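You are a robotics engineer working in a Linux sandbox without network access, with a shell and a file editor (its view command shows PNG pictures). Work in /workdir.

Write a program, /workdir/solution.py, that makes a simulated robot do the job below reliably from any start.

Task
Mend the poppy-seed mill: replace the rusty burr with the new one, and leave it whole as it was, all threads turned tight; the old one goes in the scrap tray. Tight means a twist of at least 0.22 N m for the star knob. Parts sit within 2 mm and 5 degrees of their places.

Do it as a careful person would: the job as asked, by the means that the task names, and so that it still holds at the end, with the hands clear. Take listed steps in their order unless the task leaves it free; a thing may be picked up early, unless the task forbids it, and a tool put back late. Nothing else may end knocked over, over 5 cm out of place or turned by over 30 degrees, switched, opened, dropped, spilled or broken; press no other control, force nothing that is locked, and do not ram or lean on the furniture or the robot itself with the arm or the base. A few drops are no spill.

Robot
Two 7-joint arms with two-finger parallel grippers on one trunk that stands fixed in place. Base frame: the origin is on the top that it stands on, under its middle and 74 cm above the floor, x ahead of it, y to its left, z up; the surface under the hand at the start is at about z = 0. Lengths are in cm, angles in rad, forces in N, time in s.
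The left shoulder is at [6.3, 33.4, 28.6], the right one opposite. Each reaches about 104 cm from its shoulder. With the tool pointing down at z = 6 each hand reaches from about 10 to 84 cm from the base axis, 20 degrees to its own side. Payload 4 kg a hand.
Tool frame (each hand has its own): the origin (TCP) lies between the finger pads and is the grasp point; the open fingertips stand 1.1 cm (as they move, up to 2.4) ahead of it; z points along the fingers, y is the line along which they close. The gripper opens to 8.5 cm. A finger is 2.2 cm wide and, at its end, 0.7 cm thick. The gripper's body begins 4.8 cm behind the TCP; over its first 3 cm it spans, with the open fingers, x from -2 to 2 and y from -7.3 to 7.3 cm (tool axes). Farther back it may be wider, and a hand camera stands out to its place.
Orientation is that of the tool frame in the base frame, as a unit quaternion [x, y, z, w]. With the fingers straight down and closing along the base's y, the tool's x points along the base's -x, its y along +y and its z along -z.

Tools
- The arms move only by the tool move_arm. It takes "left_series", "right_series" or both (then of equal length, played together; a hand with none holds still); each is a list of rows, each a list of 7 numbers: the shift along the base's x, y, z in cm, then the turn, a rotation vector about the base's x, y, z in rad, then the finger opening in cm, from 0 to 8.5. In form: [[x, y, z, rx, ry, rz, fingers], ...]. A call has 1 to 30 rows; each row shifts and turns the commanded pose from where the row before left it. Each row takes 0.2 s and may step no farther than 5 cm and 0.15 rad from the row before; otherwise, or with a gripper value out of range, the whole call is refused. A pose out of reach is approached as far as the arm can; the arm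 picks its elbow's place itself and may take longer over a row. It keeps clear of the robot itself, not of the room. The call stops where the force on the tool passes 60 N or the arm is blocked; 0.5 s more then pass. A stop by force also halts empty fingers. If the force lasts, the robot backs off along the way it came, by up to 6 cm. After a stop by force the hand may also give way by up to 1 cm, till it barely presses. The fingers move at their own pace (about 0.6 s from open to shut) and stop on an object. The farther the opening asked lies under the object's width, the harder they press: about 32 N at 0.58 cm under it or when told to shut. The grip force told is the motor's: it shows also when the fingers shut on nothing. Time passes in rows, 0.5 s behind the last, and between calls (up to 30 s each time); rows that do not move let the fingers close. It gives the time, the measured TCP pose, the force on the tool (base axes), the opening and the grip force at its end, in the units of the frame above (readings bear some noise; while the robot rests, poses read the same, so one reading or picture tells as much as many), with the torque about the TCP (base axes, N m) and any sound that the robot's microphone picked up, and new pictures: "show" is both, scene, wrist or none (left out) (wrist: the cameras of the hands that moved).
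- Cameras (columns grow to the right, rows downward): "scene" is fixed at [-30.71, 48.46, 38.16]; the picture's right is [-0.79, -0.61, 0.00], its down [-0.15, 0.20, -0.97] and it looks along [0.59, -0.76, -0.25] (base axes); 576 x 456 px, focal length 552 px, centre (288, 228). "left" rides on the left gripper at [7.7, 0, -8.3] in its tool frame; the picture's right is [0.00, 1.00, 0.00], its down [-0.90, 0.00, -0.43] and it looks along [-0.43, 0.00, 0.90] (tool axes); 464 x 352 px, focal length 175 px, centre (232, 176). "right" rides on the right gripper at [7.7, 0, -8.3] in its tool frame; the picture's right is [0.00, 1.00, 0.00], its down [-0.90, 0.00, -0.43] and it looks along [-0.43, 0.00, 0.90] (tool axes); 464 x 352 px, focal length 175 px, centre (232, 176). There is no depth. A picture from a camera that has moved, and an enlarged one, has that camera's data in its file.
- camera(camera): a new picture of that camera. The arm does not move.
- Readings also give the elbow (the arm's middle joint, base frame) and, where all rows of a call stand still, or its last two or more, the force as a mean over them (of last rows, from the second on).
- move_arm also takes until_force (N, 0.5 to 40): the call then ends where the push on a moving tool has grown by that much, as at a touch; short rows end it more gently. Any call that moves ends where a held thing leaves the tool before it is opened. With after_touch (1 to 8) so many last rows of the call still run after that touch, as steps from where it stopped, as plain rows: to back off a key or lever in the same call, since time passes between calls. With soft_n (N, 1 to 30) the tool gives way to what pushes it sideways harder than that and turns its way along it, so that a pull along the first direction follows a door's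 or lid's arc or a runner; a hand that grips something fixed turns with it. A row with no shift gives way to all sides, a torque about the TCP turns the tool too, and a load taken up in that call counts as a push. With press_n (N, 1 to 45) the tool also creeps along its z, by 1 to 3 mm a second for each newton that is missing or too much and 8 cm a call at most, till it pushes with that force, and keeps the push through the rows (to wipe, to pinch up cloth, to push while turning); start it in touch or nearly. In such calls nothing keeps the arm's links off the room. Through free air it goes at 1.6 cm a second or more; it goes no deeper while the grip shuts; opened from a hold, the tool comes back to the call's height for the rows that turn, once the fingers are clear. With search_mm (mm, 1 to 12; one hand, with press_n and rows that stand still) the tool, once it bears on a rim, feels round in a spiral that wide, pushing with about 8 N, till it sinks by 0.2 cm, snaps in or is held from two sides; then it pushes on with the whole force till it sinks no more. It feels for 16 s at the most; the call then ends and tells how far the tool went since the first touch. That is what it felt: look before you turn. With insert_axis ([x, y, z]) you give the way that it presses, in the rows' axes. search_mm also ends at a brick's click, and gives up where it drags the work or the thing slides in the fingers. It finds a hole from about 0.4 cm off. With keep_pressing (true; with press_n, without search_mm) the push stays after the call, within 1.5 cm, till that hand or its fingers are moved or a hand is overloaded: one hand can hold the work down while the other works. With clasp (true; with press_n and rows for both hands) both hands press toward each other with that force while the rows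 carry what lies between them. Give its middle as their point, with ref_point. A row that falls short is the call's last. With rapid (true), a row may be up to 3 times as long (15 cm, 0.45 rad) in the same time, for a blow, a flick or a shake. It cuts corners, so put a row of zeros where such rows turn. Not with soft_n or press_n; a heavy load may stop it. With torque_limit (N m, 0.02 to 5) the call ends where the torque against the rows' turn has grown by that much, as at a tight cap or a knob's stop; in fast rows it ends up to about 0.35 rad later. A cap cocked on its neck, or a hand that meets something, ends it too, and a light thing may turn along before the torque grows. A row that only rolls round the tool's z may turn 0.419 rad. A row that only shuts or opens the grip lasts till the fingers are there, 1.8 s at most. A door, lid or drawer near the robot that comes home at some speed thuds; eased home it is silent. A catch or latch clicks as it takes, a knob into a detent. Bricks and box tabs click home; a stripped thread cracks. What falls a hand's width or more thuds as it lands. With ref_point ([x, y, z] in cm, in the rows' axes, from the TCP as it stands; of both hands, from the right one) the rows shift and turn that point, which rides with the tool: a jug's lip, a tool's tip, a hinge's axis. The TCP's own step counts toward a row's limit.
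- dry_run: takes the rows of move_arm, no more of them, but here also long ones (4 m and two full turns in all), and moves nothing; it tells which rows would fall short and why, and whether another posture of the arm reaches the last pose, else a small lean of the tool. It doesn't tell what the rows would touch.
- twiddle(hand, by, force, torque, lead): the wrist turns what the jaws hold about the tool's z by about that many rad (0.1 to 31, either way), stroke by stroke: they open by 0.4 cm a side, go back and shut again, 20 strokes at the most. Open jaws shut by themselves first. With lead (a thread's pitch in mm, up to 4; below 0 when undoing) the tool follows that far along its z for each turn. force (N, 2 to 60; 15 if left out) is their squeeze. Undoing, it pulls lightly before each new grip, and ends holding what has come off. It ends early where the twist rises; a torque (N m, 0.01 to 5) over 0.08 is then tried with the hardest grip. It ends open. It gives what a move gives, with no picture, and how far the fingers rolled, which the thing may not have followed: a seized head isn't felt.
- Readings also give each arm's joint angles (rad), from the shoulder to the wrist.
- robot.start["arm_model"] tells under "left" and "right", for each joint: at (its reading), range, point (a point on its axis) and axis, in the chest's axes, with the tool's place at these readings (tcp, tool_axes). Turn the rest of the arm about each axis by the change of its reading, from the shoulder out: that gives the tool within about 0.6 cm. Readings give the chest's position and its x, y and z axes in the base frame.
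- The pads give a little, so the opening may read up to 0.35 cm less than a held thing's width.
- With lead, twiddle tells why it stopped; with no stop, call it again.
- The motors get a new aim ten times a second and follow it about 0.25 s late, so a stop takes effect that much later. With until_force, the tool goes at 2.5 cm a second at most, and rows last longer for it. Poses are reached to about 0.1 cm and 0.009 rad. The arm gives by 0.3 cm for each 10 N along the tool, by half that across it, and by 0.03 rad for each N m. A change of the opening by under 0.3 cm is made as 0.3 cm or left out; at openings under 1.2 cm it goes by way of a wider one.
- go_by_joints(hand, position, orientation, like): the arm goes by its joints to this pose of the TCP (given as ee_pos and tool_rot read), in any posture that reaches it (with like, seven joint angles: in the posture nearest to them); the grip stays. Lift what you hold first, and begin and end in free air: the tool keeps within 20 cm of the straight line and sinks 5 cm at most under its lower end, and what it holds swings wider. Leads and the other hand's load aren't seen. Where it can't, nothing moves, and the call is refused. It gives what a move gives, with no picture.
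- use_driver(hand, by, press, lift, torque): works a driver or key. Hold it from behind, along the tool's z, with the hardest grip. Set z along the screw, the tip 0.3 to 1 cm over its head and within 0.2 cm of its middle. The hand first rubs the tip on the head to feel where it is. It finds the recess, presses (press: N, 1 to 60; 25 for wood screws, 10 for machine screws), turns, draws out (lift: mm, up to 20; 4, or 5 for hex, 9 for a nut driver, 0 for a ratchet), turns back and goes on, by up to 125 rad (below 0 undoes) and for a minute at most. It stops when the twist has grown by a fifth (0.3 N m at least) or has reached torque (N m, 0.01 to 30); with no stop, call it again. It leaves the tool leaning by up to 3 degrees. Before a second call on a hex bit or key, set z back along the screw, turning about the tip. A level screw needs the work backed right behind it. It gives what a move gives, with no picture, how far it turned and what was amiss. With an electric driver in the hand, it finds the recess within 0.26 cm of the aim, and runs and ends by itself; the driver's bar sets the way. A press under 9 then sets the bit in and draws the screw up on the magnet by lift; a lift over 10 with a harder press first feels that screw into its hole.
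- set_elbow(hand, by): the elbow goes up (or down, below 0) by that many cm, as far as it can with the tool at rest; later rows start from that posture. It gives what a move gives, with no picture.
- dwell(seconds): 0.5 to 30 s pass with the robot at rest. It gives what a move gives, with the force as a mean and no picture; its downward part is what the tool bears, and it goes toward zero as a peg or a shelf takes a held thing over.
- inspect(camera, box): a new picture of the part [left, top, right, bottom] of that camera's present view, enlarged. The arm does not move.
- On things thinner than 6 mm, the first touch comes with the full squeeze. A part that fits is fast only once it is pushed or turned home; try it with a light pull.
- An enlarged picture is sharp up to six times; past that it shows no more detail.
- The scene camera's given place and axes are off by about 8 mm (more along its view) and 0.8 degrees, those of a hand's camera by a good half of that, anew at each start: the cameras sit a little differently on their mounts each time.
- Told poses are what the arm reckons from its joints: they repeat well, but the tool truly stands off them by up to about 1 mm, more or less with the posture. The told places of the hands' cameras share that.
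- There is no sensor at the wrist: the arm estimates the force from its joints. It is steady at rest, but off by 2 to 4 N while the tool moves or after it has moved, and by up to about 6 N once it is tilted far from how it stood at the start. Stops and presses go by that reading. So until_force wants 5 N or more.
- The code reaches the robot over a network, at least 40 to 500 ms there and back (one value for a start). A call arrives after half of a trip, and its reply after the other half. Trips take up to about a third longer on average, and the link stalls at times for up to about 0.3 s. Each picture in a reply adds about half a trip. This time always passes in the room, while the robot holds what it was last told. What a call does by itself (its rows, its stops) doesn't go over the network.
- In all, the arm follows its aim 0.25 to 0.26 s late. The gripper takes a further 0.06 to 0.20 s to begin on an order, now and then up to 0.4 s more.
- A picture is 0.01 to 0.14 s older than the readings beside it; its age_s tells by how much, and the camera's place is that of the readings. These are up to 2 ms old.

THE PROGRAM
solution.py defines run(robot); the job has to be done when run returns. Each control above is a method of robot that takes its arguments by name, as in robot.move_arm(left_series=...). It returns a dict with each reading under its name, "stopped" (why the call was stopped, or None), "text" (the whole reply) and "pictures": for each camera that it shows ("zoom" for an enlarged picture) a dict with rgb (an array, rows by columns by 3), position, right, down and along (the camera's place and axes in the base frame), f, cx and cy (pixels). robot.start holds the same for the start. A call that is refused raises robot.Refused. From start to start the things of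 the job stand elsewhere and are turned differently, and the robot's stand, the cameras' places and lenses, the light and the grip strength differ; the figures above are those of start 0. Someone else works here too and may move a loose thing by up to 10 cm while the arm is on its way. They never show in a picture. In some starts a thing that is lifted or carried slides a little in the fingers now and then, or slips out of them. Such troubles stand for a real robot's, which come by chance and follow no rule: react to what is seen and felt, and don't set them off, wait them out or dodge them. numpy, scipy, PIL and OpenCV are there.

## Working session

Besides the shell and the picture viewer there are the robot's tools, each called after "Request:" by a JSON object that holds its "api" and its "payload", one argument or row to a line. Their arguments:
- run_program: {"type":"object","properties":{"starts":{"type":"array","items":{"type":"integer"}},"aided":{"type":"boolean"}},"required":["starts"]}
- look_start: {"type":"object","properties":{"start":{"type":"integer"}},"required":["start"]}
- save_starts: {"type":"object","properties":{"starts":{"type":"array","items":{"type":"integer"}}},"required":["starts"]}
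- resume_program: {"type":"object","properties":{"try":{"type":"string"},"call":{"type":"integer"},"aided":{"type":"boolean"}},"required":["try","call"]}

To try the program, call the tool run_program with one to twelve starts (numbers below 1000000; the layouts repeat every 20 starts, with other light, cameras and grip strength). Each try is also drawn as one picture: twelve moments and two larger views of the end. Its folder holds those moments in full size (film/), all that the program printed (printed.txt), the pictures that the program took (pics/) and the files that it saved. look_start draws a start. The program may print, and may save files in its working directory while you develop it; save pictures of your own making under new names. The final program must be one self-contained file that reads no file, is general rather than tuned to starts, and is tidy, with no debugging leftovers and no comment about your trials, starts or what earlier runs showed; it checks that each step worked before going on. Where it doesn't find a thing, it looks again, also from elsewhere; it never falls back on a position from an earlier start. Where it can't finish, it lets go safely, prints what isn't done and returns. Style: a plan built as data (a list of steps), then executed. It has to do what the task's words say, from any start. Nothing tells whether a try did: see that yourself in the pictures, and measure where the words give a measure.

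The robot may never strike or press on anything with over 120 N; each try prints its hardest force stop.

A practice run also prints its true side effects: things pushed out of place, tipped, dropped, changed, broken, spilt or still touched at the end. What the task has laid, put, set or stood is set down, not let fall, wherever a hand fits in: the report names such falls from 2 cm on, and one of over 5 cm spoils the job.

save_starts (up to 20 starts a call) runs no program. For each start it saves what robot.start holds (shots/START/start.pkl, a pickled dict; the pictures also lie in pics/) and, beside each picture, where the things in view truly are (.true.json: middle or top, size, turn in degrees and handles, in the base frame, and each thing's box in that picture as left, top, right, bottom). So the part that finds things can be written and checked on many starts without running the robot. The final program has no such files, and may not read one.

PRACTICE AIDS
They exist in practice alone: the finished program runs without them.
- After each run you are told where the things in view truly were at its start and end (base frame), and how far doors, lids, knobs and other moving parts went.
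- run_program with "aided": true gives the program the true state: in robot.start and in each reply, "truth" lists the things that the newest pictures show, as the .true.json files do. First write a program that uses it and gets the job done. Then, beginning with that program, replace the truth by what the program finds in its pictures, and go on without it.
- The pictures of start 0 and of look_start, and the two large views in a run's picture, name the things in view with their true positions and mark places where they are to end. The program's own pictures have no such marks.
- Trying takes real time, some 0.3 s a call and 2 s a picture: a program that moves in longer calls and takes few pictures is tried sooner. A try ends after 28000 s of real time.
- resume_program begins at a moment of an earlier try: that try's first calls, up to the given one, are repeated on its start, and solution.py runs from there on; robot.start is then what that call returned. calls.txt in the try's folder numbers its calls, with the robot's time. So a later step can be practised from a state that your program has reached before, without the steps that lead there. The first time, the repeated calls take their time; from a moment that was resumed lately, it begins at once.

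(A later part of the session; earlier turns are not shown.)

View /workdir/my/a.png

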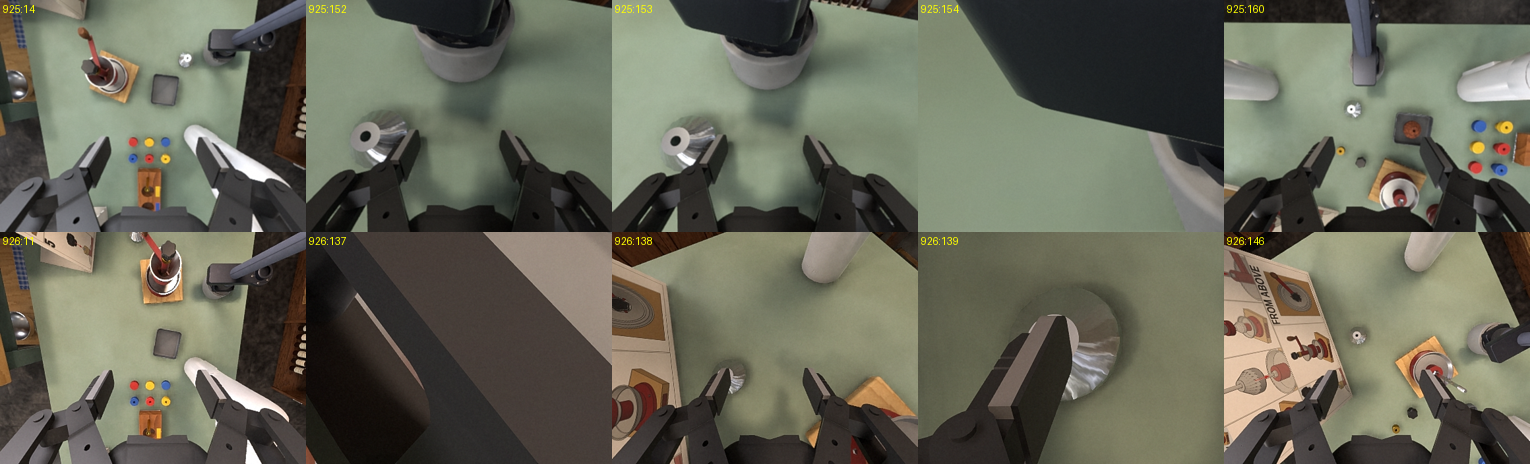

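```bash
cd /workdir; grep -E "hopper mill g[0-9]+ merit" runs/0{1[6-9],2}*_*/log.txt | grep -E "yaw -?(1\.[2-9]|[2-9]\.[0-9]|[1-9][0-9]+\.[0-9]) " | sed 's/runs.//;s/.log.txt: */ /' | cut -c1-140
```

```text
016_start101 S50 p57 hopper mill g36 merit 0.06 at [27.32, -9.42, 8.83] tilt 0.0 err [-26.12, -15.02, 8.83] yaw 110.7 1.1s
016_start102 S44 p60 hopper mill g1 merit 0.54 at [16.27, -9.99, 9.07] tilt 0.0 err [-0.02, -0.07, 0.87] yaw -3.3 0.1s
016_start102 S48 p65 hopper mill g1 merit 0.60 at [16.61, -10.23, 9.05] tilt 0.0 err [0.32, -0.31, 0.85] yaw -1.4 0.1s
018_start311 S68 p63 hopper mill g36 merit 0.00 at [16.97, 5.6, 8.2] tilt 0.0 err [-27.96, -8.49, 8.2] yaw 66.0 0.1s
018_start311 S73 p68 hopper mill g36 merit 0.07 at [16.96, 5.63, 8.99] tilt 0.0 err [-27.98, -8.46, 8.99] yaw 66.4 0.8s
019_start400 S70 p65 hopper mill g36 merit 0.12 at [32.52, -15.7, 8.87] tilt 0.0 err [-26.51, -24.6, 8.87] yaw 120.6 0.6s
019_start401 S33 p25 hopper mill g36 merit 0.83 at [27.21, -9.3, 8.89] tilt 0.1 err [-0.09, 0.18, 0.69] yaw 1.5 1.2s
019_start406 S33 p25 hopper mill g36 merit 0.74 at [20.62, -1.1, 8.62] tilt 0.2 err [-0.03, 0.17, 0.42] yaw 1.7 1.1s
019_start406 S80 p74 hopper mill g36 merit 0.68 at [20.64, -1.15, 8.28] tilt 0.0 err [-0.04, 0.07, 0.08] yaw -13.5 1.1s
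019_start411 S63 p63 hopper mill g36 merit 0.07 at [16.99, 5.65, 8.95] tilt 0.0 err [-16.14, 23.95, 8.95] yaw -171.6 1.4s
019_start415 S35 p26 hopper mill g36 merit 0.52 at [19.12, -5.57, 8.27] tilt 0.0 err [-0.35, 0.02, 0.07] yaw -3.0 1.2s
019_start415 S51 p46 hopper mill g36 merit 0.73 at [19.49, -5.72, 8.28] tilt 0.0 err [-0.03, -0.03, 0.08] yaw -3.1 1.2s
020_start502 S104 p73 hopper mill g36 merit 0.46 at [16.44, -9.95, 8.15] tilt 0.0 TRUE [41.9, -33.0, 4.2] tilt 43 yaw -61.0 1.0s
020_start502 S117 p79 hopper mill g36 merit 0.21 at [16.45, -9.98, 8.05] tilt 0.0 TRUE [41.9, -33.0, 4.2] tilt 43 yaw -61.0 1.2s
020_start502 S130 p85 hopper mill g36 merit 0.00 at [16.45, -9.94, 8.2] tilt 0.0 TRUE [41.9, -33.0, 4.2] tilt 43 yaw -61.0 0.9s
020_start502 S143 p91 hopper mill g36 merit 0.27 at [16.42, -9.94, 8.86] tilt 0.0 TRUE [41.9, -33.0, 4.2] tilt 43 yaw -61.0 1.2s
020_start502 S156 p97 hopper mill g36 merit 0.00 at [16.45, -9.94, 8.4] tilt 0.0 TRUE [41.9, -33.0, 4.2] tilt 43 yaw -61.0 0.8s
020_start502 S169 p103 hopper mill g36 merit 0.24 at [16.39, -9.98, 8.34] tilt 0.0 TRUE [41.9, -33.0, 4.2] tilt 43 yaw -61.0 1.4s
020_start502 S182 p109 hopper mill g36 merit 0.00 at [16.45, -9.94, 8.6] tilt 0.0 TRUE [41.9, -33.0, 4.2] tilt 43 yaw -61.0 0.8s
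020_start502 S195 p115 hopper mill g36 merit 0.22 at [16.44, -9.97, 8.36] tilt 0.0 TRUE [41.9, -33.0, 4.2] tilt 43 yaw -61.0 1.4s
020_start502 S208 p121 hopper mill g36 merit 0.46 at [16.41, -9.98, 8.19] tilt 0.0 TRUE [41.9, -33.0, 4.2] tilt 43 yaw -61.0 1.2s
020_start502 S221 p127 hopper mill g36 merit 0.28 at [16.4, -9.98, 8.22] tilt 0.0 TRUE [41.9, -33.0, 4.2] tilt 43 yaw -61.0 1.3s
020_start503 S52 p46 hopper mill g36 merit 0.18 at [36.99, 3.45, 8.17] tilt 0.0 TRUE [26.2, 21.6, 3.2] tilt 144 yaw 177.0 1.4s
020_start503 S59 p50 hopper mill g36 merit 0.35 at [36.99, 3.47, 8.87] tilt 0.0 TRUE [26.2, 21.6, 3.2] tilt 144 yaw 177.0 0.4s
020_start503 S69 p56 hopper mill g36 merit 0.30 at [36.99, 3.47, 8.3] tilt 0.0 TRUE [26.2, 21.6, 3.2] tilt 144 yaw 177.0 1.1s
020_start503 S82 p62 hopper mill g36 merit 0.19 at [37.05, 3.4, 8.14] tilt 0.0 TRUE [26.2, 21.6, 3.2] tilt 144 yaw 177.0 1.2s
020_start503 S92 p67 hopper mill g36 merit 0.42 at [36.93, 3.37, 7.82] tilt 0.0 TRUE [26.2, 21.6, 3.2] tilt 144 yaw 177.0 1.0s
020_start503 S102 p72 hopper mill g36 merit 0.33 at [37.01, 3.43, 7.97] tilt 0.0 TRUE [26.2, 21.6, 3.2] tilt 144 yaw 177.0 1.2s
020_start503 S115 p78 hopper mill g36 merit 0.21 at [37.02, 3.46, 8.13] tilt 0.0 TRUE [26.2, 21.6, 3.2] tilt 144 yaw 177.0 1.3s
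020_start503 S128 p84 hopper mill g36 merit 0.24 at [36.99, 3.47, 8.14] tilt 0.0 TRUE [26.2, 21.6, 3.2] tilt 144 yaw 177.0 1.1s
020_start503 S138 p89 hopper mill g36 merit 0.19 at [36.99, 3.49, 8.61] tilt 0.0 TRUE [26.2, 21.6, 3.2] tilt 144 yaw 177.0 1.1s
020_start503 S151 p95 hopper mill g36 merit 0.19 at [37.01, 3.32, 8.2] tilt 0.0 TRUE [26.2, 21.6, 3.2] tilt 144 yaw 177.0 1.0s
020_start503 S158 p100 hopper mill g36 merit 0.33 at [37.01, 3.42, 8.1] tilt 0.0 TRUE [26.2, 21.6, 3.2] tilt 144 yaw 177.0 1.2s
020_start503 S174 p107 hopper mill g36 merit 0.63 at [37.02, 3.5, 7.97] tilt 0.0 TRUE [26.2, 21.6, 3.2] tilt 144 yaw 177.0 0.9s
020_start503 S187 p113 hopper mill g36 merit 0.30 at [36.97, 3.5, 8.9] tilt 0.0 TRUE [26.2, 21.6, 3.2] tilt 144 yaw 177.0 1.2s
020_start503 S191 p115 hopper mill g36 merit 0.30 at [37.05, 3.48, 9.03] tilt 0.0 TRUE [26.2, 21.6, 3.2] tilt 144 yaw 177.0 1.2s
020_start503 S192 p116 hopper mill g36 merit 0.43 at [36.94, 3.43, 9.09] tilt 0.0 TRUE [26.2, 21.6, 3.2] tilt 144 yaw 177.0 1.0s
020_start503 S205 p122 hopper mill g36 merit 0.26 at [37.07, 3.53, 7.94] tilt 0.0 TRUE [26.2, 21.6, 3.2] tilt 144 yaw 177.0 1.4s
020_start503 S218 p128 hopper mill g36 merit 0.25 at [37.01, 3.47, 8.09] tilt 0.0 TRUE [26.2, 21.6, 3.2] tilt 144 yaw 177.0 1.3s
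020_start503 S227 p133 hopper mill g36 merit 0.24 at [37.02, 3.45, 8.87] tilt 0.0 TRUE [26.2, 21.6, 3.2] tilt 144 yaw 177.0 1.4s
020_start503 S243 p140 hopper mill g36 merit 0.44 at [36.96, 3.52, 8.62] tilt 0.0 TRUE [26.2, 21.6, 3.2] tilt 144 yaw 177.0 1.2s
020_start509 S101 p71 hopper mill g36 merit 0.00 at [20.27, -9.2, 8.2] tilt 0.0 err [-37.06, -22.85, 8.2] yaw 12.0 0.3s
020_start509 S243 p154 hopper mill g36 merit 0.09 at [20.22, -9.24, 9.06] tilt 0.0 TRUE [29.5, 9.0, 3.1] tilt 82 yaw 124.0 0.8s
020_start509 S253 p160 hopper mill g36 merit 0.04 at [20.25, -9.27, 9.05] tilt 0.0 TRUE [29.5, 9.0, 3.1] tilt 82 yaw 124.0 1.4s
020_start509 S264 p167 hopper mill g36 merit 0.18 at [20.26, -9.24, 8.32] tilt 0.0 TRUE [29.5, 9.0, 3.1] tilt 82 yaw 124.0 1.1s
020_start509 S272 p172 hopper mill g36 merit 0.00 at [20.25, -9.26, 8.2] tilt 0.0 TRUE [29.5, 9.0, 3.1] tilt 82 yaw 124.0 0.3s
020_start509 S279 p176 hopper mill g36 merit 0.17 at [20.24, -9.31, 8.45] tilt 0.0 TRUE [29.1, 8.9, 3.1] tilt 82 yaw 123.0 1.3s
020_start509 S293 p183 hopper mill g36 merit 0.16 at [20.29, -9.28, 8.39] tilt 0.0 TRUE [29.1, 8.9, 3.1] tilt 82 yaw 123.0 1.1s
020_start509 S300 p187 hopper mill g36 merit 0.15 at [20.25, -9.25, 8.25] tilt 0.0 TRUE [29.1, 8.9, 3.1] tilt 82 yaw 123.0 1.3s
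020_start509 S314 p194 hopper mill g36 merit 0.14 at [20.26, -9.27, 8.25] tilt 0.0 TRUE [29.1, 8.9, 3.1] tilt 82 yaw 123.0 0.9s
020_start509 S321 p198 hopper mill g36 merit 0.16 at [20.25, -9.26, 8.22] tilt 0.0 TRUE [29.1, 8.9, 3.1] tilt 82 yaw 123.0 1.1s
020_start509 S334 p204 hopper mill g36 merit 0.10 at [20.21, -9.25, 8.74] tilt 0.0 TRUE [29.1, 8.9, 3.1] tilt 82 yaw 123.0 1.1s
020_start509 S345 p211 hopper mill g36 merit 0.14 at [20.24, -9.23, 8.35] tilt 0.0 TRUE [29.1, 8.9, 3.1] tilt 82 yaw 123.0 1.1s
020_start509 S352 p215 hopper mill g36 merit 0.15 at [20.34, -9.33, 8.2] tilt 0.0 TRUE [29.1, 8.9, 3.1] tilt 82 yaw 123.0 1.1s
020_start509 S366 p222 hopper mill g36 merit 0.19 at [20.29, -9.28, 8.31] tilt 0.0 TRUE [29.1, 8.9, 3.1] tilt 82 yaw 123.0 1.1s
020_start513 S91 p65 hopper mill g36 merit 0.14 at [13.89, -12.31, 8.18] tilt 0.0 err [-16.92, -10.63, 8.18] yaw 155.7 1.3s
020_start513 S182 p126 hopper mill g36 merit 0.12 at [13.91, -12.37, 8.5] tilt 0.0 TRUE [41.9, 19.5, 3.2] tilt 144 yaw 54.0 1.2s
020_start513 S195 p132 hopper mill g36 merit 0.10 at [13.91, -12.36, 9.01] tilt 0.0 TRUE [41.9, 19.5, 3.2] tilt 144 yaw 54.0 1.0s
020_start513 S205 p138 hopper mill g36 merit 0.16 at [13.83, -12.35, 8.57] tilt 0.0 TRUE [41.9, 19.5, 3.2] tilt 144 yaw 54.0 1.4s
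020_start513 S212 p142 hopper mill g36 merit 0.07 at [13.89, -12.34, 9.02] tilt 0.0 TRUE [41.9, 19.5, 3.2] tilt 144 yaw 54.0 1.0s
020_start513 S222 p148 hopper mill g36 merit 0.12 at [13.95, -12.41, 8.69] tilt 0.0 TRUE [41.9, 19.5, 3.2] tilt 144 yaw 54.0 1.4s
020_start513 S232 p153 hopper mill g36 merit 0.12 at [13.93, -12.39, 8.64] tilt 0.0 TRUE [41.9, 19.5, 3.2] tilt 144 yaw 54.0 0.3s
020_start513 S239 p158 hopper mill g36 merit 0.20 at [13.91, -12.26, 9.13] tilt 0.0 TRUE [41.9, 19.5, 3.2] tilt 144 yaw 54.0 1.4s
020_start513 S246 p162 hopper mill g36 merit 0.00 at [13.92, -12.36, 8.2] tilt 0.0 TRUE [41.9, 19.5, 3.2] tilt 144 yaw 54.0 0.4s
020_start513 S256 p168 hopper mill g36 merit 0.00 at [13.92, -12.36, 8.2] tilt 0.0 TRUE [41.9, 19.5, 3.2] tilt 144 yaw 54.0 0.6s
020_start513 S266 p173 hopper mill g36 merit 0.00 at [13.92, -12.36, 8.2] tilt 0.0 TRUE [41.9, 19.5, 3.2] tilt 144 yaw 54.0 0.4s
020_start513 S279 p179 hopper mill g36 merit 0.00 at [13.92, -12.36, 8.2] tilt 0.0 TRUE [41.9, 19.5, 3.2] tilt 144 yaw 54.0 0.1s
020_start513 S283 p182 hopper mill g36 merit 0.00 at [13.92, -12.36, 8.2] tilt 0.0 TRUE [41.9, 19.5, 3.2] tilt 144 yaw 54.0 0.1s
020_start513 S293 p187 hopper mill g36 merit 0.00 at [13.92, -12.36, 8.2] tilt 0.0 TRUE [41.9, 19.5, 3.2] tilt 144 yaw 54.0 0.1s
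020_start513 S306 p193 hopper mill g36 merit 0.00 at [13.92, -12.36, 8.2] tilt 0.0 TRUE [41.9, 19.5, 3.2] tilt 144 yaw 54.0 0.8s
020_start513 S316 p199 hopper mill g36 merit 0.00 at [13.92, -12.36, 8.2] tilt 0.0 TRUE [41.9, 19.5, 3.2] tilt 144 yaw 54.0 0.1s
020_start513 S326 p204 hopper mill g36 merit 0.15 at [13.85, -12.32, 8.71] tilt 0.0 TRUE [41.9, 19.5, 3.2] tilt 144 yaw 54.0 1.4s
020_start513 S336 p209 hopper mill g36 merit 0.00 at [13.92, -12.36, 8.2] tilt 0.0 TRUE [41.9, 19.5, 3.2] tilt 144 yaw 54.0 0.8s
020_start513 S349 p216 hopper mill g36 merit 0.00 at [13.92, -12.36, 8.2] tilt 0.0 TRUE [41.9, 19.5, 3.2] tilt 144 yaw 54.0 0.1s
020_start513 S353 p219 hopper mill g36 merit 0.00 at [13.92, -12.36, 8.2] tilt 0.0 TRUE [41.9, 19.5, 3.2] tilt 144 yaw 54.0 0.1s
020_start513 S363 p224 hopper mill g36 merit 0.00 at [13.92, -12.36, 8.2] tilt 0.0 TRUE [41.9, 19.5, 3.2] tilt 144 yaw 54.0 0.1s
020_start513 S376 p230 hopper mill g36 merit 0.00 at [13.92, -12.36, 8.2] tilt 0.0 TRUE [41.9, 19.5, 3.2] tilt 144 yaw 54.0 0.7s
020_start513 S386 p236 hopper mill g36 merit 0.00 at [13.92, -12.36, 8.2] tilt 0.0 TRUE [41.9, 19.5, 3.2] tilt 144 yaw 54.0 0.1s
020_start513 S396 p241 hopper mill g36 merit 0.15 at [13.85, -12.32, 8.7] tilt 0.0 TRUE [41.9, 19.5, 3.2] tilt 144 yaw 54.0 1.6s
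020_start513 S406 p246 hopper mill g36 merit 0.00 at [13.92, -12.36, 8.2] tilt 0.0 TRUE [41.9, 19.5, 3.2] tilt 144 yaw 54.0 0.8s
020_start513 S419 p253 hopper mill g36 merit 0.00 at [13.92, -12.36, 8.2] tilt 0.0 TRUE [41.9, 19.5, 3.2] tilt 144 yaw 54.0 0.1s
020_start513 S423 p256 hopper mill g36 merit 0.00 at [13.92, -12.36, 8.2] tilt 0.0 TRUE [41.9, 19.5, 3.2] tilt 144 yaw 54.0 0.1s
020_start513 S433 p261 hopper mill g36 merit 0.00 at [13.92, -12.36, 8.2] tilt 0.0 TRUE [41.9, 19.5, 3.2] tilt 144 yaw 54.0 0.1s
020_start513 S446 p267 hopper mill g36 merit 0.00 at [13.92, -12.36, 8.2] tilt 0.0 TRUE [41.9, 19.5, 3.2] tilt 144 yaw 54.0 0.8s
020_start513 S456 p273 hopper mill g36 merit 0.00 at [13.92, -12.36, 8.2] tilt 0.0 TRUE [41.9, 19.5, 3.2] tilt 144 yaw 54.0 0.1s
020_start513 S466 p278 hopper mill g36 merit 0.14 at [13.88, -12.39, 8.3] tilt 0.0 TRUE [41.9, 19.5, 3.2] tilt 144 yaw 54.0 1.4s
020_start513 S476 p283 hopper mill g36 merit 0.00 at [13.92, -12.36, 8.2] tilt 0.0 TRUE [41.9, 19.5, 3.2] tilt 144 yaw 54.0 0.8s
020_start513 S492 p290 hopper mill g36 merit 0.00 at [13.92, -12.36, 8.2] tilt 0.0 TRUE [41.9, 19.5, 3.2] tilt 144 yaw 54.0 0.1s
020_start513 S496 p293 hopper mill g36 merit 0.00 at [13.92, -12.36, 8.2] tilt 0.0 TRUE [41.9, 19.5, 3.2] tilt 144 yaw 54.0 0.1s
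020_start513 S506 p298 hopper mill g36 merit 0.00 at [13.92, -12.36, 8.2] tilt 0.0 TRUE [41.9, 19.5, 3.2] tilt 144 yaw 54.0 0.1s
020_start513 S519 p304 hopper mill g36 merit 0.00 at [13.92, -12.36, 8.2] tilt 0.0 TRUE [41.9, 19.5, 3.2] tilt 144 yaw 54.0 0.7s
020_start513 S529 p310 hopper mill g36 merit 0.00 at [13.92, -12.36, 8.2] tilt 0.0 TRUE [41.9, 19.5, 3.2] tilt 144 yaw 54.0 0.1s
020_start513 S539 p315 hopper mill g36 merit 0.14 at [13.84, -12.35, 8.24] tilt 0.0 TRUE [41.9, 19.5, 3.2] tilt 144 yaw 54.0 1.5s
020_start513 S549 p320 hopper mill g36 merit 0.00 at [13.92, -12.36, 8.2] tilt 0.0 TRUE [41.9, 19.5, 3.2] tilt 144 yaw 54.0 0.7s
020_start513 S565 p327 hopper mill g36 merit 0.00 at [13.92, -12.36, 8.2] tilt 0.0 TRUE [41.9, 19.5, 3.2] tilt 144 yaw 54.0 0.1s
020_start518 S149 p96 hopper mill g36 merit 0.12 at [23.64, -6.04, 8.13] tilt 0.0 err [-28.17, -16.45, 8.13] yaw -130.0 1.3s
020_start518 S184 p124 hopper mill g36 merit 0.05 at [23.62, -6.02, 7.93] tilt 0.0 err [-28.19, -18.24, 7.93] yaw -122.1 1.1s
022_start700 S441 p250 hopper mill g36 merit 0.14 at [32.66, -15.71, 8.21] tilt 0.0 err [-23.19, -25.25, 8.21] yaw -122.0 0.7s
022_start700 S446 p255 hopper mill g36 merit 0.21 at [32.7, -15.8, 8.87] tilt 0.0 TRUE [67.1, -6.3, 4.2] tilt 43 yaw -51.0 0.6s
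022_start700 S462 p265 hopper mill g36 merit 0.00 at [32.69, -15.74, 8.2] tilt 0.0 TRUE [59.7, 9.1, 8.4] tilt 41 yaw -41.0 0.1s
022_start700 S466 p268 hopper mill g36 merit 0.37 at [32.52, -15.58, 8.93] tilt 0.0 TRUE [57.3, 13.2, 5.1] tilt 17 yaw -30.0 0.4s
022_start700 S471 p273 hopper mill g36 merit 0.00 at [32.69, -15.74, 8.8] tilt 0.0 err [-35.21, -20.23, 8.8] yaw 110.0 0.5s
022_start700 S476 p278 hopper mill g36 merit 0.00 at [32.69, -15.74, 8.2] tilt 0.0 err [-6.66, -44.31, 8.2] yaw 102.0 0.0s
022_start700 S481 p283 hopper mill g36 merit 0.13 at [32.69, -15.76, 8.32] tilt 0.0 err [-27.12, -17.01, 8.32] yaw -82.4 0.9s
022_start702 S454 p246 hopper mill g36 merit 0.38 at [16.46, -10.07, 8.17] tilt 0.0 err [-21.7, 21.37, 8.17] yaw -65.8 1.3s
022_start702 S459 p251 hopper mill g36 merit 0.19 at [16.47, -10.0, 8.02] tilt 0.0 TRUE [38.4, 9.6, 3.1] tilt 82 yaw 81.0 1.7s
022_start702 S472 p257 hopper mill g36 merit 0.17 at [16.41, -10.06, 9.03] tilt 0.0 TRUE [38.4, 9.6, 3.1] tilt 82 yaw 81.0 1.6s
022_start702 S485 p263 hopper mill g36 merit 0.23 at [16.48, -10.06, 8.25] tilt 0.0 TRUE [38.4, 9.6, 3.1] tilt 82 yaw 81.0 1.7s
022_start702 S495 p268 hopper mill g36 merit 0.00 at [16.44, -10.06, 8.2] tilt 0.0 TRUE [38.4, 9.6, 3.1] tilt 82 yaw 81.0 0.5s
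022_start702 S513 p280 hopper mill g36 merit 0.22 at [16.45, -10.05, 7.99] tilt 0.0 err [-16.73, 1.56, 7.99] yaw -82.4 1.6s
022_start702 S518 p285 hopper mill g36 merit 0.00 at [16.44, -10.06, 8.4] tilt 0.0 TRUE [15.5, -37.7, 3.1] tilt 82 yaw -167.0 1.1s
022_start702 S531 p291 hopper mill g36 merit 0.24 at [16.41, -10.01, 8.41] tilt 0.0 TRUE [15.5, -37.7, 3.1] tilt 82 yaw -167.0 1.5s
022_start702 S544 p297 hopper mill g36 merit 0.00 at [16.44, -10.06, 8.2] tilt 0.0 TRUE [15.5, -37.7, 3.1] tilt 82 yaw -167.0 0.4s
022_start703 S566 p305 hopper mill g36 merit 0.32 at [36.89, 3.44, 8.4] tilt 0.0 TRUE [49.9, -21.2, 4.2] tilt 43 yaw -66.0 1.2s
022_start703 S583 p315 hopper mill g36 merit 0.33 at [37.03, 3.37, 7.84] tilt 0.0 err [-7.35, -14.77, 7.84] yaw 9.9 0.9s
022_start703 S588 p320 hopper mill g36 merit 0.41 at [36.95, 3.38, 8.27] tilt 0.0 err [-23.04, -13.68, 8.27] yaw -143.0 1.3s
022_start703 S593 p325 hopper mill g36 merit 0.19 at [36.94, 3.39, 8.47] tilt 0.0 TRUE [26.9, 19.1, 3.2] tilt 144 yaw 154.0 1.5s
022_start703 S607 p334 hopper mill g36 merit 0.34 at [36.94, 3.4, 8.68] tilt 0.0 TRUE [48.9, 13.4, 3.1] tilt 82 yaw -137.0 1.4s
< truncated lines 119-136 >
...lt 0.0 err [-26.86, -6.31, 8.38] yaw -151.0 1.3s
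022_start707 S477 p314 hopper mill g36 merit 0.16 at [31.67, -2.33, 8.95] tilt 0.0 err [-21.09, -8.38, 8.95] yaw 139.0 1.3s
022_start709 S753 p378 hopper mill g36 merit 0.31 at [20.2, -9.18, 8.88] tilt 0.0 TRUE [28.8, -20.9, 4.2] tilt 43 yaw -41.0 1.3s
022_start713 S35 p26 hopper mill g36 merit 0.75 at [13.7, -12.41, 8.99] tilt 0.2 err [-0.22, -0.13, 0.79] yaw 1.2 1.4s
022_start713 S659 p341 hopper mill g36 merit 0.36 at [13.91, -12.34, 8.92] tilt 0.0 TRUE [40.1, -31.7, 4.2] tilt 43 yaw -68.0 1.3s
022_start713 S669 p346 hopper mill g36 merit 0.22 at [13.87, -12.28, 8.39] tilt 0.0 TRUE [40.1, -31.7, 4.2] tilt 43 yaw -68.0 1.2s
022_start713 S679 p351 hopper mill g36 merit 0.41 at [13.88, -12.38, 9.0] tilt 0.0 TRUE [40.1, -31.7, 4.2] tilt 43 yaw -68.0 1.1s
022_start713 S694 p359 hopper mill g36 merit 0.00 at [13.9, -12.37, 8.2] tilt 0.0 TRUE [40.5, -31.7, 4.2] tilt 43 yaw -67.0 0.0s
022_start713 S709 p371 hopper mill g36 merit 0.00 at [13.9, -12.37, 8.4] tilt 0.0 err [-32.15, -27.99, 8.4] yaw -171.0 0.2s
022_start713 S715 p375 hopper mill g36 merit 0.00 at [13.9, -12.37, 8.2] tilt 0.0 err [-23.93, -24.38, 8.2] yaw 95.0 0.2s
022_start716 S1613 p828 hopper mill g36 merit 0.25 at [32.39, -8.93, 8.33] tilt 0.0 TRUE [50.7, 4.2, 4.2] tilt 43 yaw -20.0 0.7s
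022_start716 S1633 p839 hopper mill g36 merit 0.00 at [32.39, -8.93, 8.2] tilt 0.0 TRUE [56.2, 13.1, 8.5] tilt 44 yaw 49.0 0.0s
022_start716 S1637 p842 hopper mill g36 merit 0.00 at [32.39, -8.93, 8.2] tilt 0.0 TRUE [63.3, 8.9, 3.3] tilt 80 yaw 66.0 0.4s
022_start716 S1651 p851 hopper mill g36 merit 0.00 at [32.39, -8.93, 8.2] tilt 0.0 err [-22.19, -20.22, 8.2] yaw -96.0 0.5s
022_start716 S1656 p856 hopper mill g36 merit 0.11 at [32.43, -8.94, 8.11] tilt 0.0 err [-9.04, -29.24, 8.11] yaw 16.6 1.3s
022_start716 S1661 p861 hopper mill g36 merit 0.00 at [32.39, -8.93, 8.2] tilt 0.0 TRUE [42.4, 27.7, 4.2] tilt 43 yaw 95.0 0.5s
022_start716 S1674 p870 hopper mill g36 merit 0.00 at [32.39, -8.93, 8.2] tilt 0.0 err [0.44, 21.13, 8.2] yaw 51.0 0.0s
022_start716 S1681 p874 hopper mill g36 merit 0.16 at [32.46, -8.95, 7.88] tilt 0.0 err [0.51, 21.12, 7.88] yaw 2.6 1.2s
023_start701 S563 p290 hopper mill g36 merit 0.10 at [27.25, -9.5, 8.14] tilt 0.0 err [-20.76, -15.25, 8.14] yaw 16.2 1.7s
023_start701 S568 p295 hopper mill g36 merit 0.11 at [27.24, -9.5, 8.25] tilt 0.0 TRUE [47.1, -4.2, 3.1] tilt 82 yaw -39.0 1.4s
023_start701 S578 p300 hopper mill g36 merit 0.00 at [27.24, -9.49, 8.2] tilt 0.0 TRUE [47.1, -4.2, 3.1] tilt 82 yaw -39.0 0.2s
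023_start701 S593 p311 hopper mill g36 merit 0.15 at [27.24, -9.49, 8.17] tilt 0.0 err [-30.71, -13.54, 7.97] yaw -26.2 1.0s
023_start701 S606 p317 hopper mill g36 merit 0.00 at [27.24, -9.49, 8.2] tilt 0.0 err [-30.71, -13.55, 8.0] yaw 64.0 0.1s
023_start701 S613 p322 hopper mill g36 merit 0.15 at [27.21, -9.47, 8.18] tilt 0.0 TRUE [58.5, 1.0, 4.2] tilt 43 yaw -43.0 1.0s
023_start701 S625 p329 hopper mill g36 merit 0.00 at [27.24, -9.49, 8.2] tilt 0.0 TRUE [58.5, 1.0, 4.2] tilt 43 yaw -43.0 0.1s
023_start704 S525 p327 hopper mill g36 merit 0.30 at [31.76, -5.78, 8.58] tilt 0.0 err [-6.59, 27.96, 8.58] yaw 2.1 1.3s
023_start704 S530 p332 hopper mill g36 merit 0.23 at [31.79, -5.74, 8.78] tilt 0.0 err [5.86, 11.49, 8.78] yaw -45.2 1.5s
023_start704 S535 p337 hopper mill g36 merit 0.00 at [31.79, -5.76, 8.6] tilt 0.0 err [-10.2, 21.73, 8.6] yaw -114.0 0.9s
023_start704 S540 p342 hopper mill g36 merit 0.25 at [31.84, -5.78, 8.12] tilt 0.0 TRUE [13.2, -8.5, 3.1] tilt 82 yaw 138.0 1.3s
023_start704 S559 p354 hopper mill g36 merit 0.00 at [31.79, -5.76, 8.8] tilt 0.0 TRUE [67.9, -6.2, 3.1] tilt 82 yaw -106.0 0.4s
023_start704 S569 p360 hopper mill g36 merit 0.00 at [31.79, -5.76, 8.2] tilt 0.0 TRUE [67.9, -6.2, 3.1] tilt 82 yaw -106.0 0.3s
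023_start704 S579 p366 hopper mill g36 merit 0.35 at [31.79, -5.88, 8.41] tilt 0.0 TRUE [67.9, -6.2, 3.1] tilt 82 yaw -106.0 1.2s
023_start704 S592 p372 hopper mill g36 merit 0.00 at [31.79, -5.76, 8.2] tilt 0.0 TRUE [67.9, -6.2, 3.1] tilt 82 yaw -106.0 0.1s
023_start704 S602 p379 hopper mill g36 merit 0.12 at [31.79, -5.76, 8.62] tilt 0.0 TRUE [49.5, 5.0, 3.1] tilt 82 yaw 178.0 1.6s
023_start704 S612 p384 hopper mill g36 merit 0.00 at [31.79, -5.76, 8.2] tilt 0.0 TRUE [49.5, 5.0, 3.1] tilt 82 yaw 178.0 0.1s
023_start704 S622 p389 hopper mill g36 merit 0.15 at [31.78, -5.79, 8.7] tilt 0.0 TRUE [49.5, 5.0, 3.1] tilt 82 yaw 178.0 1.6s
023_start706 S885 p481 hopper mill g36 merit 0.00 at [20.71, -1.28, 8.2] tilt 0.0 err [-30.71, -14.23, 8.2] yaw 10.0 0.7s
023_start706 S890 p486 hopper mill g36 merit 0.00 at [20.71, -1.28, 8.2] tilt 0.0 err [-33.31, -16.12, 8.2] yaw -10.0 0.7s
023_start706 S895 p491 hopper mill g36 merit 0.00 at [20.71, -1.28, 8.2] tilt 0.0 err [-33.07, -16.14, 8.2] yaw -3.0 0.7s
023_start706 S900 p496 hopper mill g36 merit 0.00 at [20.71, -1.28, 8.2] tilt 0.0 TRUE [60.6, 14.3, 4.2] tilt 43 yaw -30.0 0.6s
023_start706 S912 p504 hopper mill g36 merit 0.00 at [20.71, -1.28, 8.2] tilt 0.0 TRUE [60.6, 14.3, 4.2] tilt 43 yaw -30.0 0.1s
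023_start708 S409 p224 hopper mill g36 merit 0.34 at [32.7, -3.87, 8.49] tilt 0.0 err [-5.19, 26.67, 8.49] yaw 20.8 1.2s
023_start708 S414 p229 hopper mill g36 merit 0.19 at [32.76, -3.83, 8.07] tilt 0.0 TRUE [29.9, -17.7, 4.2] tilt 43 yaw -89.0 1.6s
023_start708 S429 p237 hopper mill g36 merit 0.00 at [32.8, -3.85, 8.2] tilt 0.0 TRUE [29.9, -17.7, 4.2] tilt 43 yaw -89.0 0.2s
023_start708 S440 p245 hopper mill g36 merit 0.27 at [32.67, -3.85, 8.85] tilt 0.0 TRUE [43.8, -39.0, 4.2] tilt 43 yaw -60.0 1.3s
023_start710 S33 p24 hopper mill g36 merit 0.55 at [21.28, -5.96, 7.98] tilt 0.0 err [0.41, -0.44, -0.22] yaw 1.7 1.3s
023_start710 S548 p294 hopper mill g36 merit 0.00 at [20.86, -5.64, 8.4] tilt 0.0 err [-37.56, -24.03, 8.4] yaw 83.0 0.2s
023_start710 S553 p299 hopper mill g36 merit 0.00 at [20.86, -5.64, 8.2] tilt 0.0 err [-34.95, -21.87, 8.2] yaw -157.0 0.1s
023_start710 S558 p304 hopper mill g36 merit 0.00 at [20.86, -5.64, 8.2] tilt 0.0 err [-36.19, -20.9, 8.2] yaw 94.0 0.1s
023_start710 S563 p309 hopper mill g36 merit 0.00 at [20.86, -5.64, 8.2] tilt 0.0 TRUE [65.2, 11.4, 3.1] tilt 82 yaw -123.0 0.1s
023_start710 S576 p315 hopper mill g36 merit 0.00 at [20.86, -5.64, 8.2] tilt 0.0 TRUE [65.2, 11.4, 3.1] tilt 82 yaw -123.0 0.1s
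023_start710 S589 p321 hopper mill g36 merit 0.10 at [20.86, -5.66, 8.96] tilt 0.0 TRUE [65.2, 11.4, 3.1] tilt 82 yaw -123.0 1.0s
023_start710 S602 p327 hopper mill g36 merit 0.00 at [20.86, -5.64, 8.2] tilt 0.0 TRUE [65.2, 11.4, 3.1] tilt 82 yaw -123.0 0.0s
023_start710 S609 p331 hopper mill g36 merit 0.24 at [20.84, -5.67, 8.36] tilt 0.0 TRUE [65.2, 11.4, 3.1] tilt 82 yaw -123.0 1.5s
023_start710 S616 p335 hopper mill g36 merit 0.16 at [20.87, -5.6, 8.04] tilt 0.0 TRUE [65.2, 11.4, 3.1] tilt 82 yaw -123.0 1.5s
023_start710 S629 p341 hopper mill g36 merit 0.25 at [20.84, -5.63, 8.37] tilt 0.0 TRUE [65.2, 11.4, 3.1] tilt 82 yaw -123.0 1.3s
023_start710 S639 p346 hopper mill g36 merit 0.31 at [20.86, -5.64, 8.1] tilt 0.0 TRUE [65.2, 11.4, 3.1] tilt 82 yaw -123.0 1.2s
023_start710 S652 p355 hopper mill g36 merit 0.00 at [20.86, -5.64, 8.2] tilt 0.0 TRUE [63.6, 8.6, 3.1] tilt 82 yaw -121.0 0.3s
023_start710 S662 p362 hopper mill g36 merit 0.00 at [20.86, -5.64, 8.2] tilt 0.0 TRUE [62.3, 21.2, 3.1] tilt 82 yaw -78.0 0.1s
023_start710 S672 p367 hopper mill g36 merit 0.00 at [20.86, -5.64, 8.2] tilt 0.0 TRUE [62.3, 21.2, 3.1] tilt 82 yaw -78.0 0.0s
023_start710 S682 p372 hopper mill g36 merit 0.00 at [20.86, -5.64, 8.2] tilt 0.0 TRUE [62.3, 21.2, 3.1] tilt 82 yaw -78.0 0.4s
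023_start710 S692 p378 hopper mill g36 merit 0.00 at [20.86, -5.64, 8.2] tilt 0.0 TRUE [62.3, 21.2, 3.1] tilt 82 yaw -78.0 0.0s
023_start710 S702 p383 hopper mill g36 merit 0.22 at [20.89, -5.7, 8.15] tilt 0.0 TRUE [62.3, 21.2, 3.1] tilt 82 yaw -78.0 1.2s
023_start710 S709 p387 hopper mill g36 merit 0.14 at [20.86, -5.61, 9.09] tilt 0.0 TRUE [62.3, 21.2, 3.1] tilt 82 yaw -78.0 1.3s
023_start710 S722 p393 hopper mill g36 merit 0.22 at [20.86, -5.64, 8.89] tilt 0.0 TRUE [62.3, 21.2, 3.1] tilt 82 yaw -78.0 1.2s
023_start710 S735 p399 hopper mill g36 merit 0.38 at [20.95, -5.54, 8.19] tilt 0.0 TRUE [62.3, 21.2, 3.1] tilt 82 yaw -78.0 1.3s
023_start710 S745 p405 hopper mill g36 merit 0.00 at [20.86, -5.64, 8.2] tilt 0.0 TRUE [62.3, 21.2, 3.1] tilt 82 yaw -78.0 0.1s
023_start710 S754 p412 hopper mill g36 merit 0.00 at [20.86, -5.64, 8.2] tilt 0.0 TRUE [62.3, 21.2, 3.1] tilt 82 yaw -78.0 0.1s
023_start710 S763 p418 hopper mill g36 merit 0.00 at [20.86, -5.64, 8.2] tilt 0.0 err [-39.5, -22.9, 8.2] yaw -168.0 0.3s
023_start710 S768 p423 hopper mill g36 merit 0.00 at [20.86, -5.64, 8.2] tilt 0.0 err [-37.69, -23.79, 8.2] yaw -149.0 0.1s
023_start712 S759 p398 hopper mill g36 merit 0.00 at [20.2, 3.73, 9.0] tilt 0.0 err [-22.19, 18.34, 9.0] yaw 107.0 0.8s
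023_start712 S764 p403 hopper mill g36 merit 0.33 at [20.22, 3.78, 9.26] tilt 0.0 TRUE [53.1, -27.8, 3.2] tilt 144 yaw -53.0 1.3s
023_start712 S774 p408 hopper mill g36 merit 0.22 at [20.15, 3.71, 8.21] tilt 0.0 TRUE [53.1, -27.8, 3.2] tilt 144 yaw -53.0 1.2s
023_start712 S778 p411 hopper mill g36 merit 0.00 at [20.2, 3.73, 8.4] tilt 0.0 TRUE [53.1, -27.8, 3.2] tilt 144 yaw -53.0 0.7s
023_start712 S791 p419 hopper mill g36 merit 0.00 at [20.2, 3.73, 8.2] tilt 0.0 TRUE [52.0, -17.6, 3.1] tilt 82 yaw 43.0 0.7s
023_start712 S807 p431 hopper mill g36 merit 0.35 at [20.15, 3.79, 9.22] tilt 0.0 err [-22.84, 5.98, 9.22] yaw 41.9 1.5s
023_start712 S812 p436 hopper mill g36 merit 0.29 at [20.23, 3.73, 8.58] tilt 0.0 TRUE [13.7, -17.4, 4.3] tilt 49 yaw -131.0 1.6s
023_start712 S829 p452 hopper mill g36 merit 0.00 at [20.22, 3.83, 8.2] tilt 0.0 TRUE [13.7, -17.4, 4.3] tilt 49 yaw -131.0 0.2s
023_start714 S243 p167 hopper mill g36 merit 0.42 at [25.51, 0.84, 9.15] tilt 0.0 err [-19.24, 11.1, 9.15] yaw 68.4 1.4s
023_start714 S254 p174 hopper mill g36 merit 0.00 at [25.5, 0.85, 8.2] tilt 0.0 TRUE [36.3, -32.4, 3.1] tilt 82 yaw -96.0 0.8s
023_start714 S264 p179 hopper mill g36 merit 0.30 at [25.49, 0.83, 8.06] tilt 0.0 TRUE [36.3, -32.4, 3.1] tilt 82 yaw -96.0 1.3s
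023_start714 S283 p189 hopper mill g36 merit 0.00 at [25.5, 0.85, 8.2] tilt 0.0 err [-22.01, -28.19, 3.4] yaw 63.0 0.1s
023_start714 S287 p192 hopper mill g36 merit 0.00 at [25.5, 0.85, 8.2] tilt 0.0 TRUE [46.3, 25.5, 26.8] tilt 45 yaw -38.0 0.4s
023_start714 S297 p197 hopper mill g36 merit 0.00 at [25.5, 0.85, 8.2] tilt 0.0 TRUE [50.6, 21.4, 3.1] tilt 82 yaw 36.0 0.1s
023_start714 S310 p203 hopper mill g36 merit 0.00 at [25.5, 0.85, 8.2] tilt 0.0 TRUE [50.6, 21.4, 3.1] tilt 82 yaw 36.0 0.9s
023_start714 S320 p208 hopper mill g36 merit 0.00 at [25.5, 0.85, 8.2] tilt 0.0 TRUE [50.6, 21.4, 3.1] tilt 82 yaw 36.0 0.2s
023_start714 S333 p218 hopper mill g36 merit 0.46 at [25.48, 0.87, 8.74] tilt 0.0 err [-35.4, -20.62, 8.74] yaw 121.8 0.5s
023_start714 S338 p223 hopper mill g36 merit 0.00 at [25.5, 0.85, 8.2] tilt 0.0 TRUE [61.2, 41.0, 3.1] tilt 82 yaw 104.0 0.3s
023_start714 S348 p228 hopper mill g36 merit 0.00 at [25.5, 0.85, 8.2] tilt 0.0 TRUE [61.2, 41.0, 3.1] tilt 82 yaw 104.0 0.1s
023_start714 S358 p233 hopper mill g36 merit 0.00 at [25.5, 0.85, 8.2] tilt 0.0 TRUE [61.2, 41.0, 3.1] tilt 82 yaw 104.0 1.0s
023_start714 S368 p239 hopper mill g36 merit 0.00 at [25.5, 0.85, 8.2] tilt 0.0 TRUE [61.2, 41.0, 3.1] tilt 82 yaw 104.0 0.1s
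023_start714 S372 p242 hopper mill g36 merit 0.26 at [25.51, 0.91, 9.26] tilt 0.0 TRUE [61.2, 41.0, 3.1] tilt 82 yaw 104.0 1.6s
023_start714 S382 p247 hopper mill g36 merit 0.36 at [25.53, 0.97, 8.22] tilt 0.0 TRUE [61.2, 41.0, 3.1] tilt 82 yaw 104.0 1.4s
023_start714 S398 p256 hopper mill g36 merit 0.00 at [25.5, 0.85, 8.2] tilt 0.0 err [-23.53, -30.22, 8.2] yaw 34.0 0.1s
023_start715 S833 p417 hopper mill g36 merit 0.21 at [19.38, -5.71, 8.29] tilt 0.0 TRUE [33.9, -18.7, 4.2] tilt 43 yaw -52.0 1.6s
023_start715 S847 p424 hopper mill g36 merit 0.00 at [19.42, -5.71, 8.2] tilt 0.0 TRUE [33.9, -18.7, 4.2] tilt 43 yaw -52.0 0.7s
023_start715 S854 p430 hopper mill g36 merit 0.17 at [19.41, -5.71, 8.84] tilt 0.0 TRUE [36.2, 1.5, 7.0] tilt 26 yaw -95.0 1.4s
023_start715 S867 p436 hopper mill g36 merit 0.26 at [19.45, -5.73, 8.41] tilt 0.0 TRUE [36.2, 1.5, 7.0] tilt 26 yaw -95.0 0.6s
023_start715 S880 p442 hopper mill g36 merit 0.27 at [19.47, -5.68, 8.27] tilt 0.0 TRUE [36.2, 1.5, 7.0] tilt 26 yaw -95.0 1.4s
023_start715 S893 p448 hopper mill g36 merit 0.23 at [19.41, -5.67, 9.02] tilt 0.0 TRUE [36.2, 1.5, 7.0] tilt 26 yaw -95.0 0.5s
023_start715 S903 p454 hopper mill g36 merit 0.31 at [19.39, -5.66, 8.04] tilt 0.0 TRUE [36.2, 1.5, 7.0] tilt 26 yaw -95.0 1.3s
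023_start715 S913 p459 hopper mill g36 merit 0.36 at [19.4, -5.63, 9.1] tilt 0.0 TRUE [36.2, 1.5, 7.0] tilt 26 yaw -95.0 0.2s
023_start715 S917 p463 hopper mill g36 merit 0.19 at [19.42, -5.67, 8.14] tilt 0.0 TRUE [36.2, 1.5, 7.0] tilt 26 yaw -95.0 1.2s
023_start715 S930 p469 hopper mill g36 merit 0.33 at [19.31, -5.65, 8.84] tilt 0.0 TRUE [36.2, 1.5, 7.0] tilt 26 yaw -95.0 0.7s
023_start715 S943 p475 hopper mill g36 merit 0.29 at [19.39, -5.58, 8.71] tilt 0.0 TRUE [36.2, 1.5, 7.0] tilt 26 yaw -95.0 1.7s
023_start715 S956 p481 hopper mill g36 merit 0.27 at [19.41, -5.65, 9.02] tilt 0.0 TRUE [36.2, 1.5, 7.0] tilt 26 yaw -95.0 0.7s
023_start715 S966 p487 hopper mill g36 merit 0.32 at [19.38, -5.67, 7.91] tilt 0.0 TRUE [36.2, 1.5, 7.0] tilt 26 yaw -95.0 1.6s
023_start715 S976 p492 hopper mill g36 merit 0.42 at [19.41, -5.64, 8.09] tilt 0.0 TRUE [36.2, 1.5, 7.0] tilt 26 yaw -95.0 0.4s
023_start715 S980 p496 hopper mill g36 merit 0.18 at [19.41, -5.71, 8.55] tilt 0.0 TRUE [36.2, 1.5, 7.0] tilt 26 yaw -95.0 1.6s
023_start715 S993 p502 hopper mill g36 merit 0.19 at [19.44, -5.71, 8.52] tilt 0.0 TRUE [36.2, 1.5, 7.0] tilt 26 yaw -95.0 1.1s
023_start715 S1006 p508 hopper mill g36 merit 0.27 at [19.4, -5.76, 8.3] tilt 0.0 TRUE [36.2, 1.5, 7.0] tilt 26 yaw -95.0 1.7s
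023_start715 S1016 p513 hopper mill g36 merit 0.00 at [19.42, -5.71, 8.2] tilt 0.0 TRUE [36.2, 1.5, 7.0] tilt 26 yaw -95.0 0.1s
023_start715 S1032 p520 hopper mill g36 merit 0.41 at [19.45, -5.66, 9.11] tilt 0.0 TRUE [36.2, 1.5, 7.0] tilt 26 yaw -95.0 0.4s
023_start715 S1036 p524 hopper mill g36 merit 0.17 at [19.38, -5.66, 8.2] tilt 0.0 TRUE [36.2, 1.5, 7.0] tilt 26 yaw -95.0 1.7s
023_start715 S1049 p530 hopper mill g36 merit 0.18 at [19.39, -5.68, 8.74] tilt 0.0 TRUE [36.2, 1.5, 7.0] tilt 26 yaw -95.0 1.2s
023_start715 S1062 p536 hopper mill g36 merit 0.26 at [19.4, -5.74, 8.79] tilt 0.0 TRUE [36.2, 1.5, 7.0] tilt 26 yaw -95.0 1.7s
023_start715 S1072 p541 hopper mill g36 merit 0.00 at [19.42, -5.71, 8.2] tilt 0.0 TRUE [36.2, 1.5, 7.0] tilt 26 yaw -95.0 0.1s
023_start715 S1088 p548 hopper mill g36 merit 0.52 at [19.42, -5.65, 8.1] tilt 0.0 TRUE [36.2, 1.5, 7.0] tilt 26 yaw -95.0 0.4s
024_start710 S33 p24 hopper mill g36 merit 0.57 at [21.26, -5.95, 8.0] tilt 0.0 err [0.39, -0.43, -0.2] yaw 1.8 1.4s
```

```bash
cd /workdir; ls; cmp solution.py my/old/solution_026.py && echo same; wc -l solution.py my/src/*.py; ls runs | tail -5
```

```text
my
pics
runs
shots
solution.py
start0
same
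  1834 solution.py
    14 my/src/00_head.py
   137 my/src/10_kin.py
   134 my/src/20_room.py
   129 my/src/40_shapes.py
   102 my/src/41_models.py
   104 my/src/42_arm.py
   103 my/src/50_view.py
   173 my/src/52_fit.py
   121 my/src/54_bench.py
   197 my/src/56_eye.py
   109 my/src/58_crew.py
   511 my/src/60_job.py
  3668 total
026_start931
026_start932
026_start933
026_start934
026_start938
```

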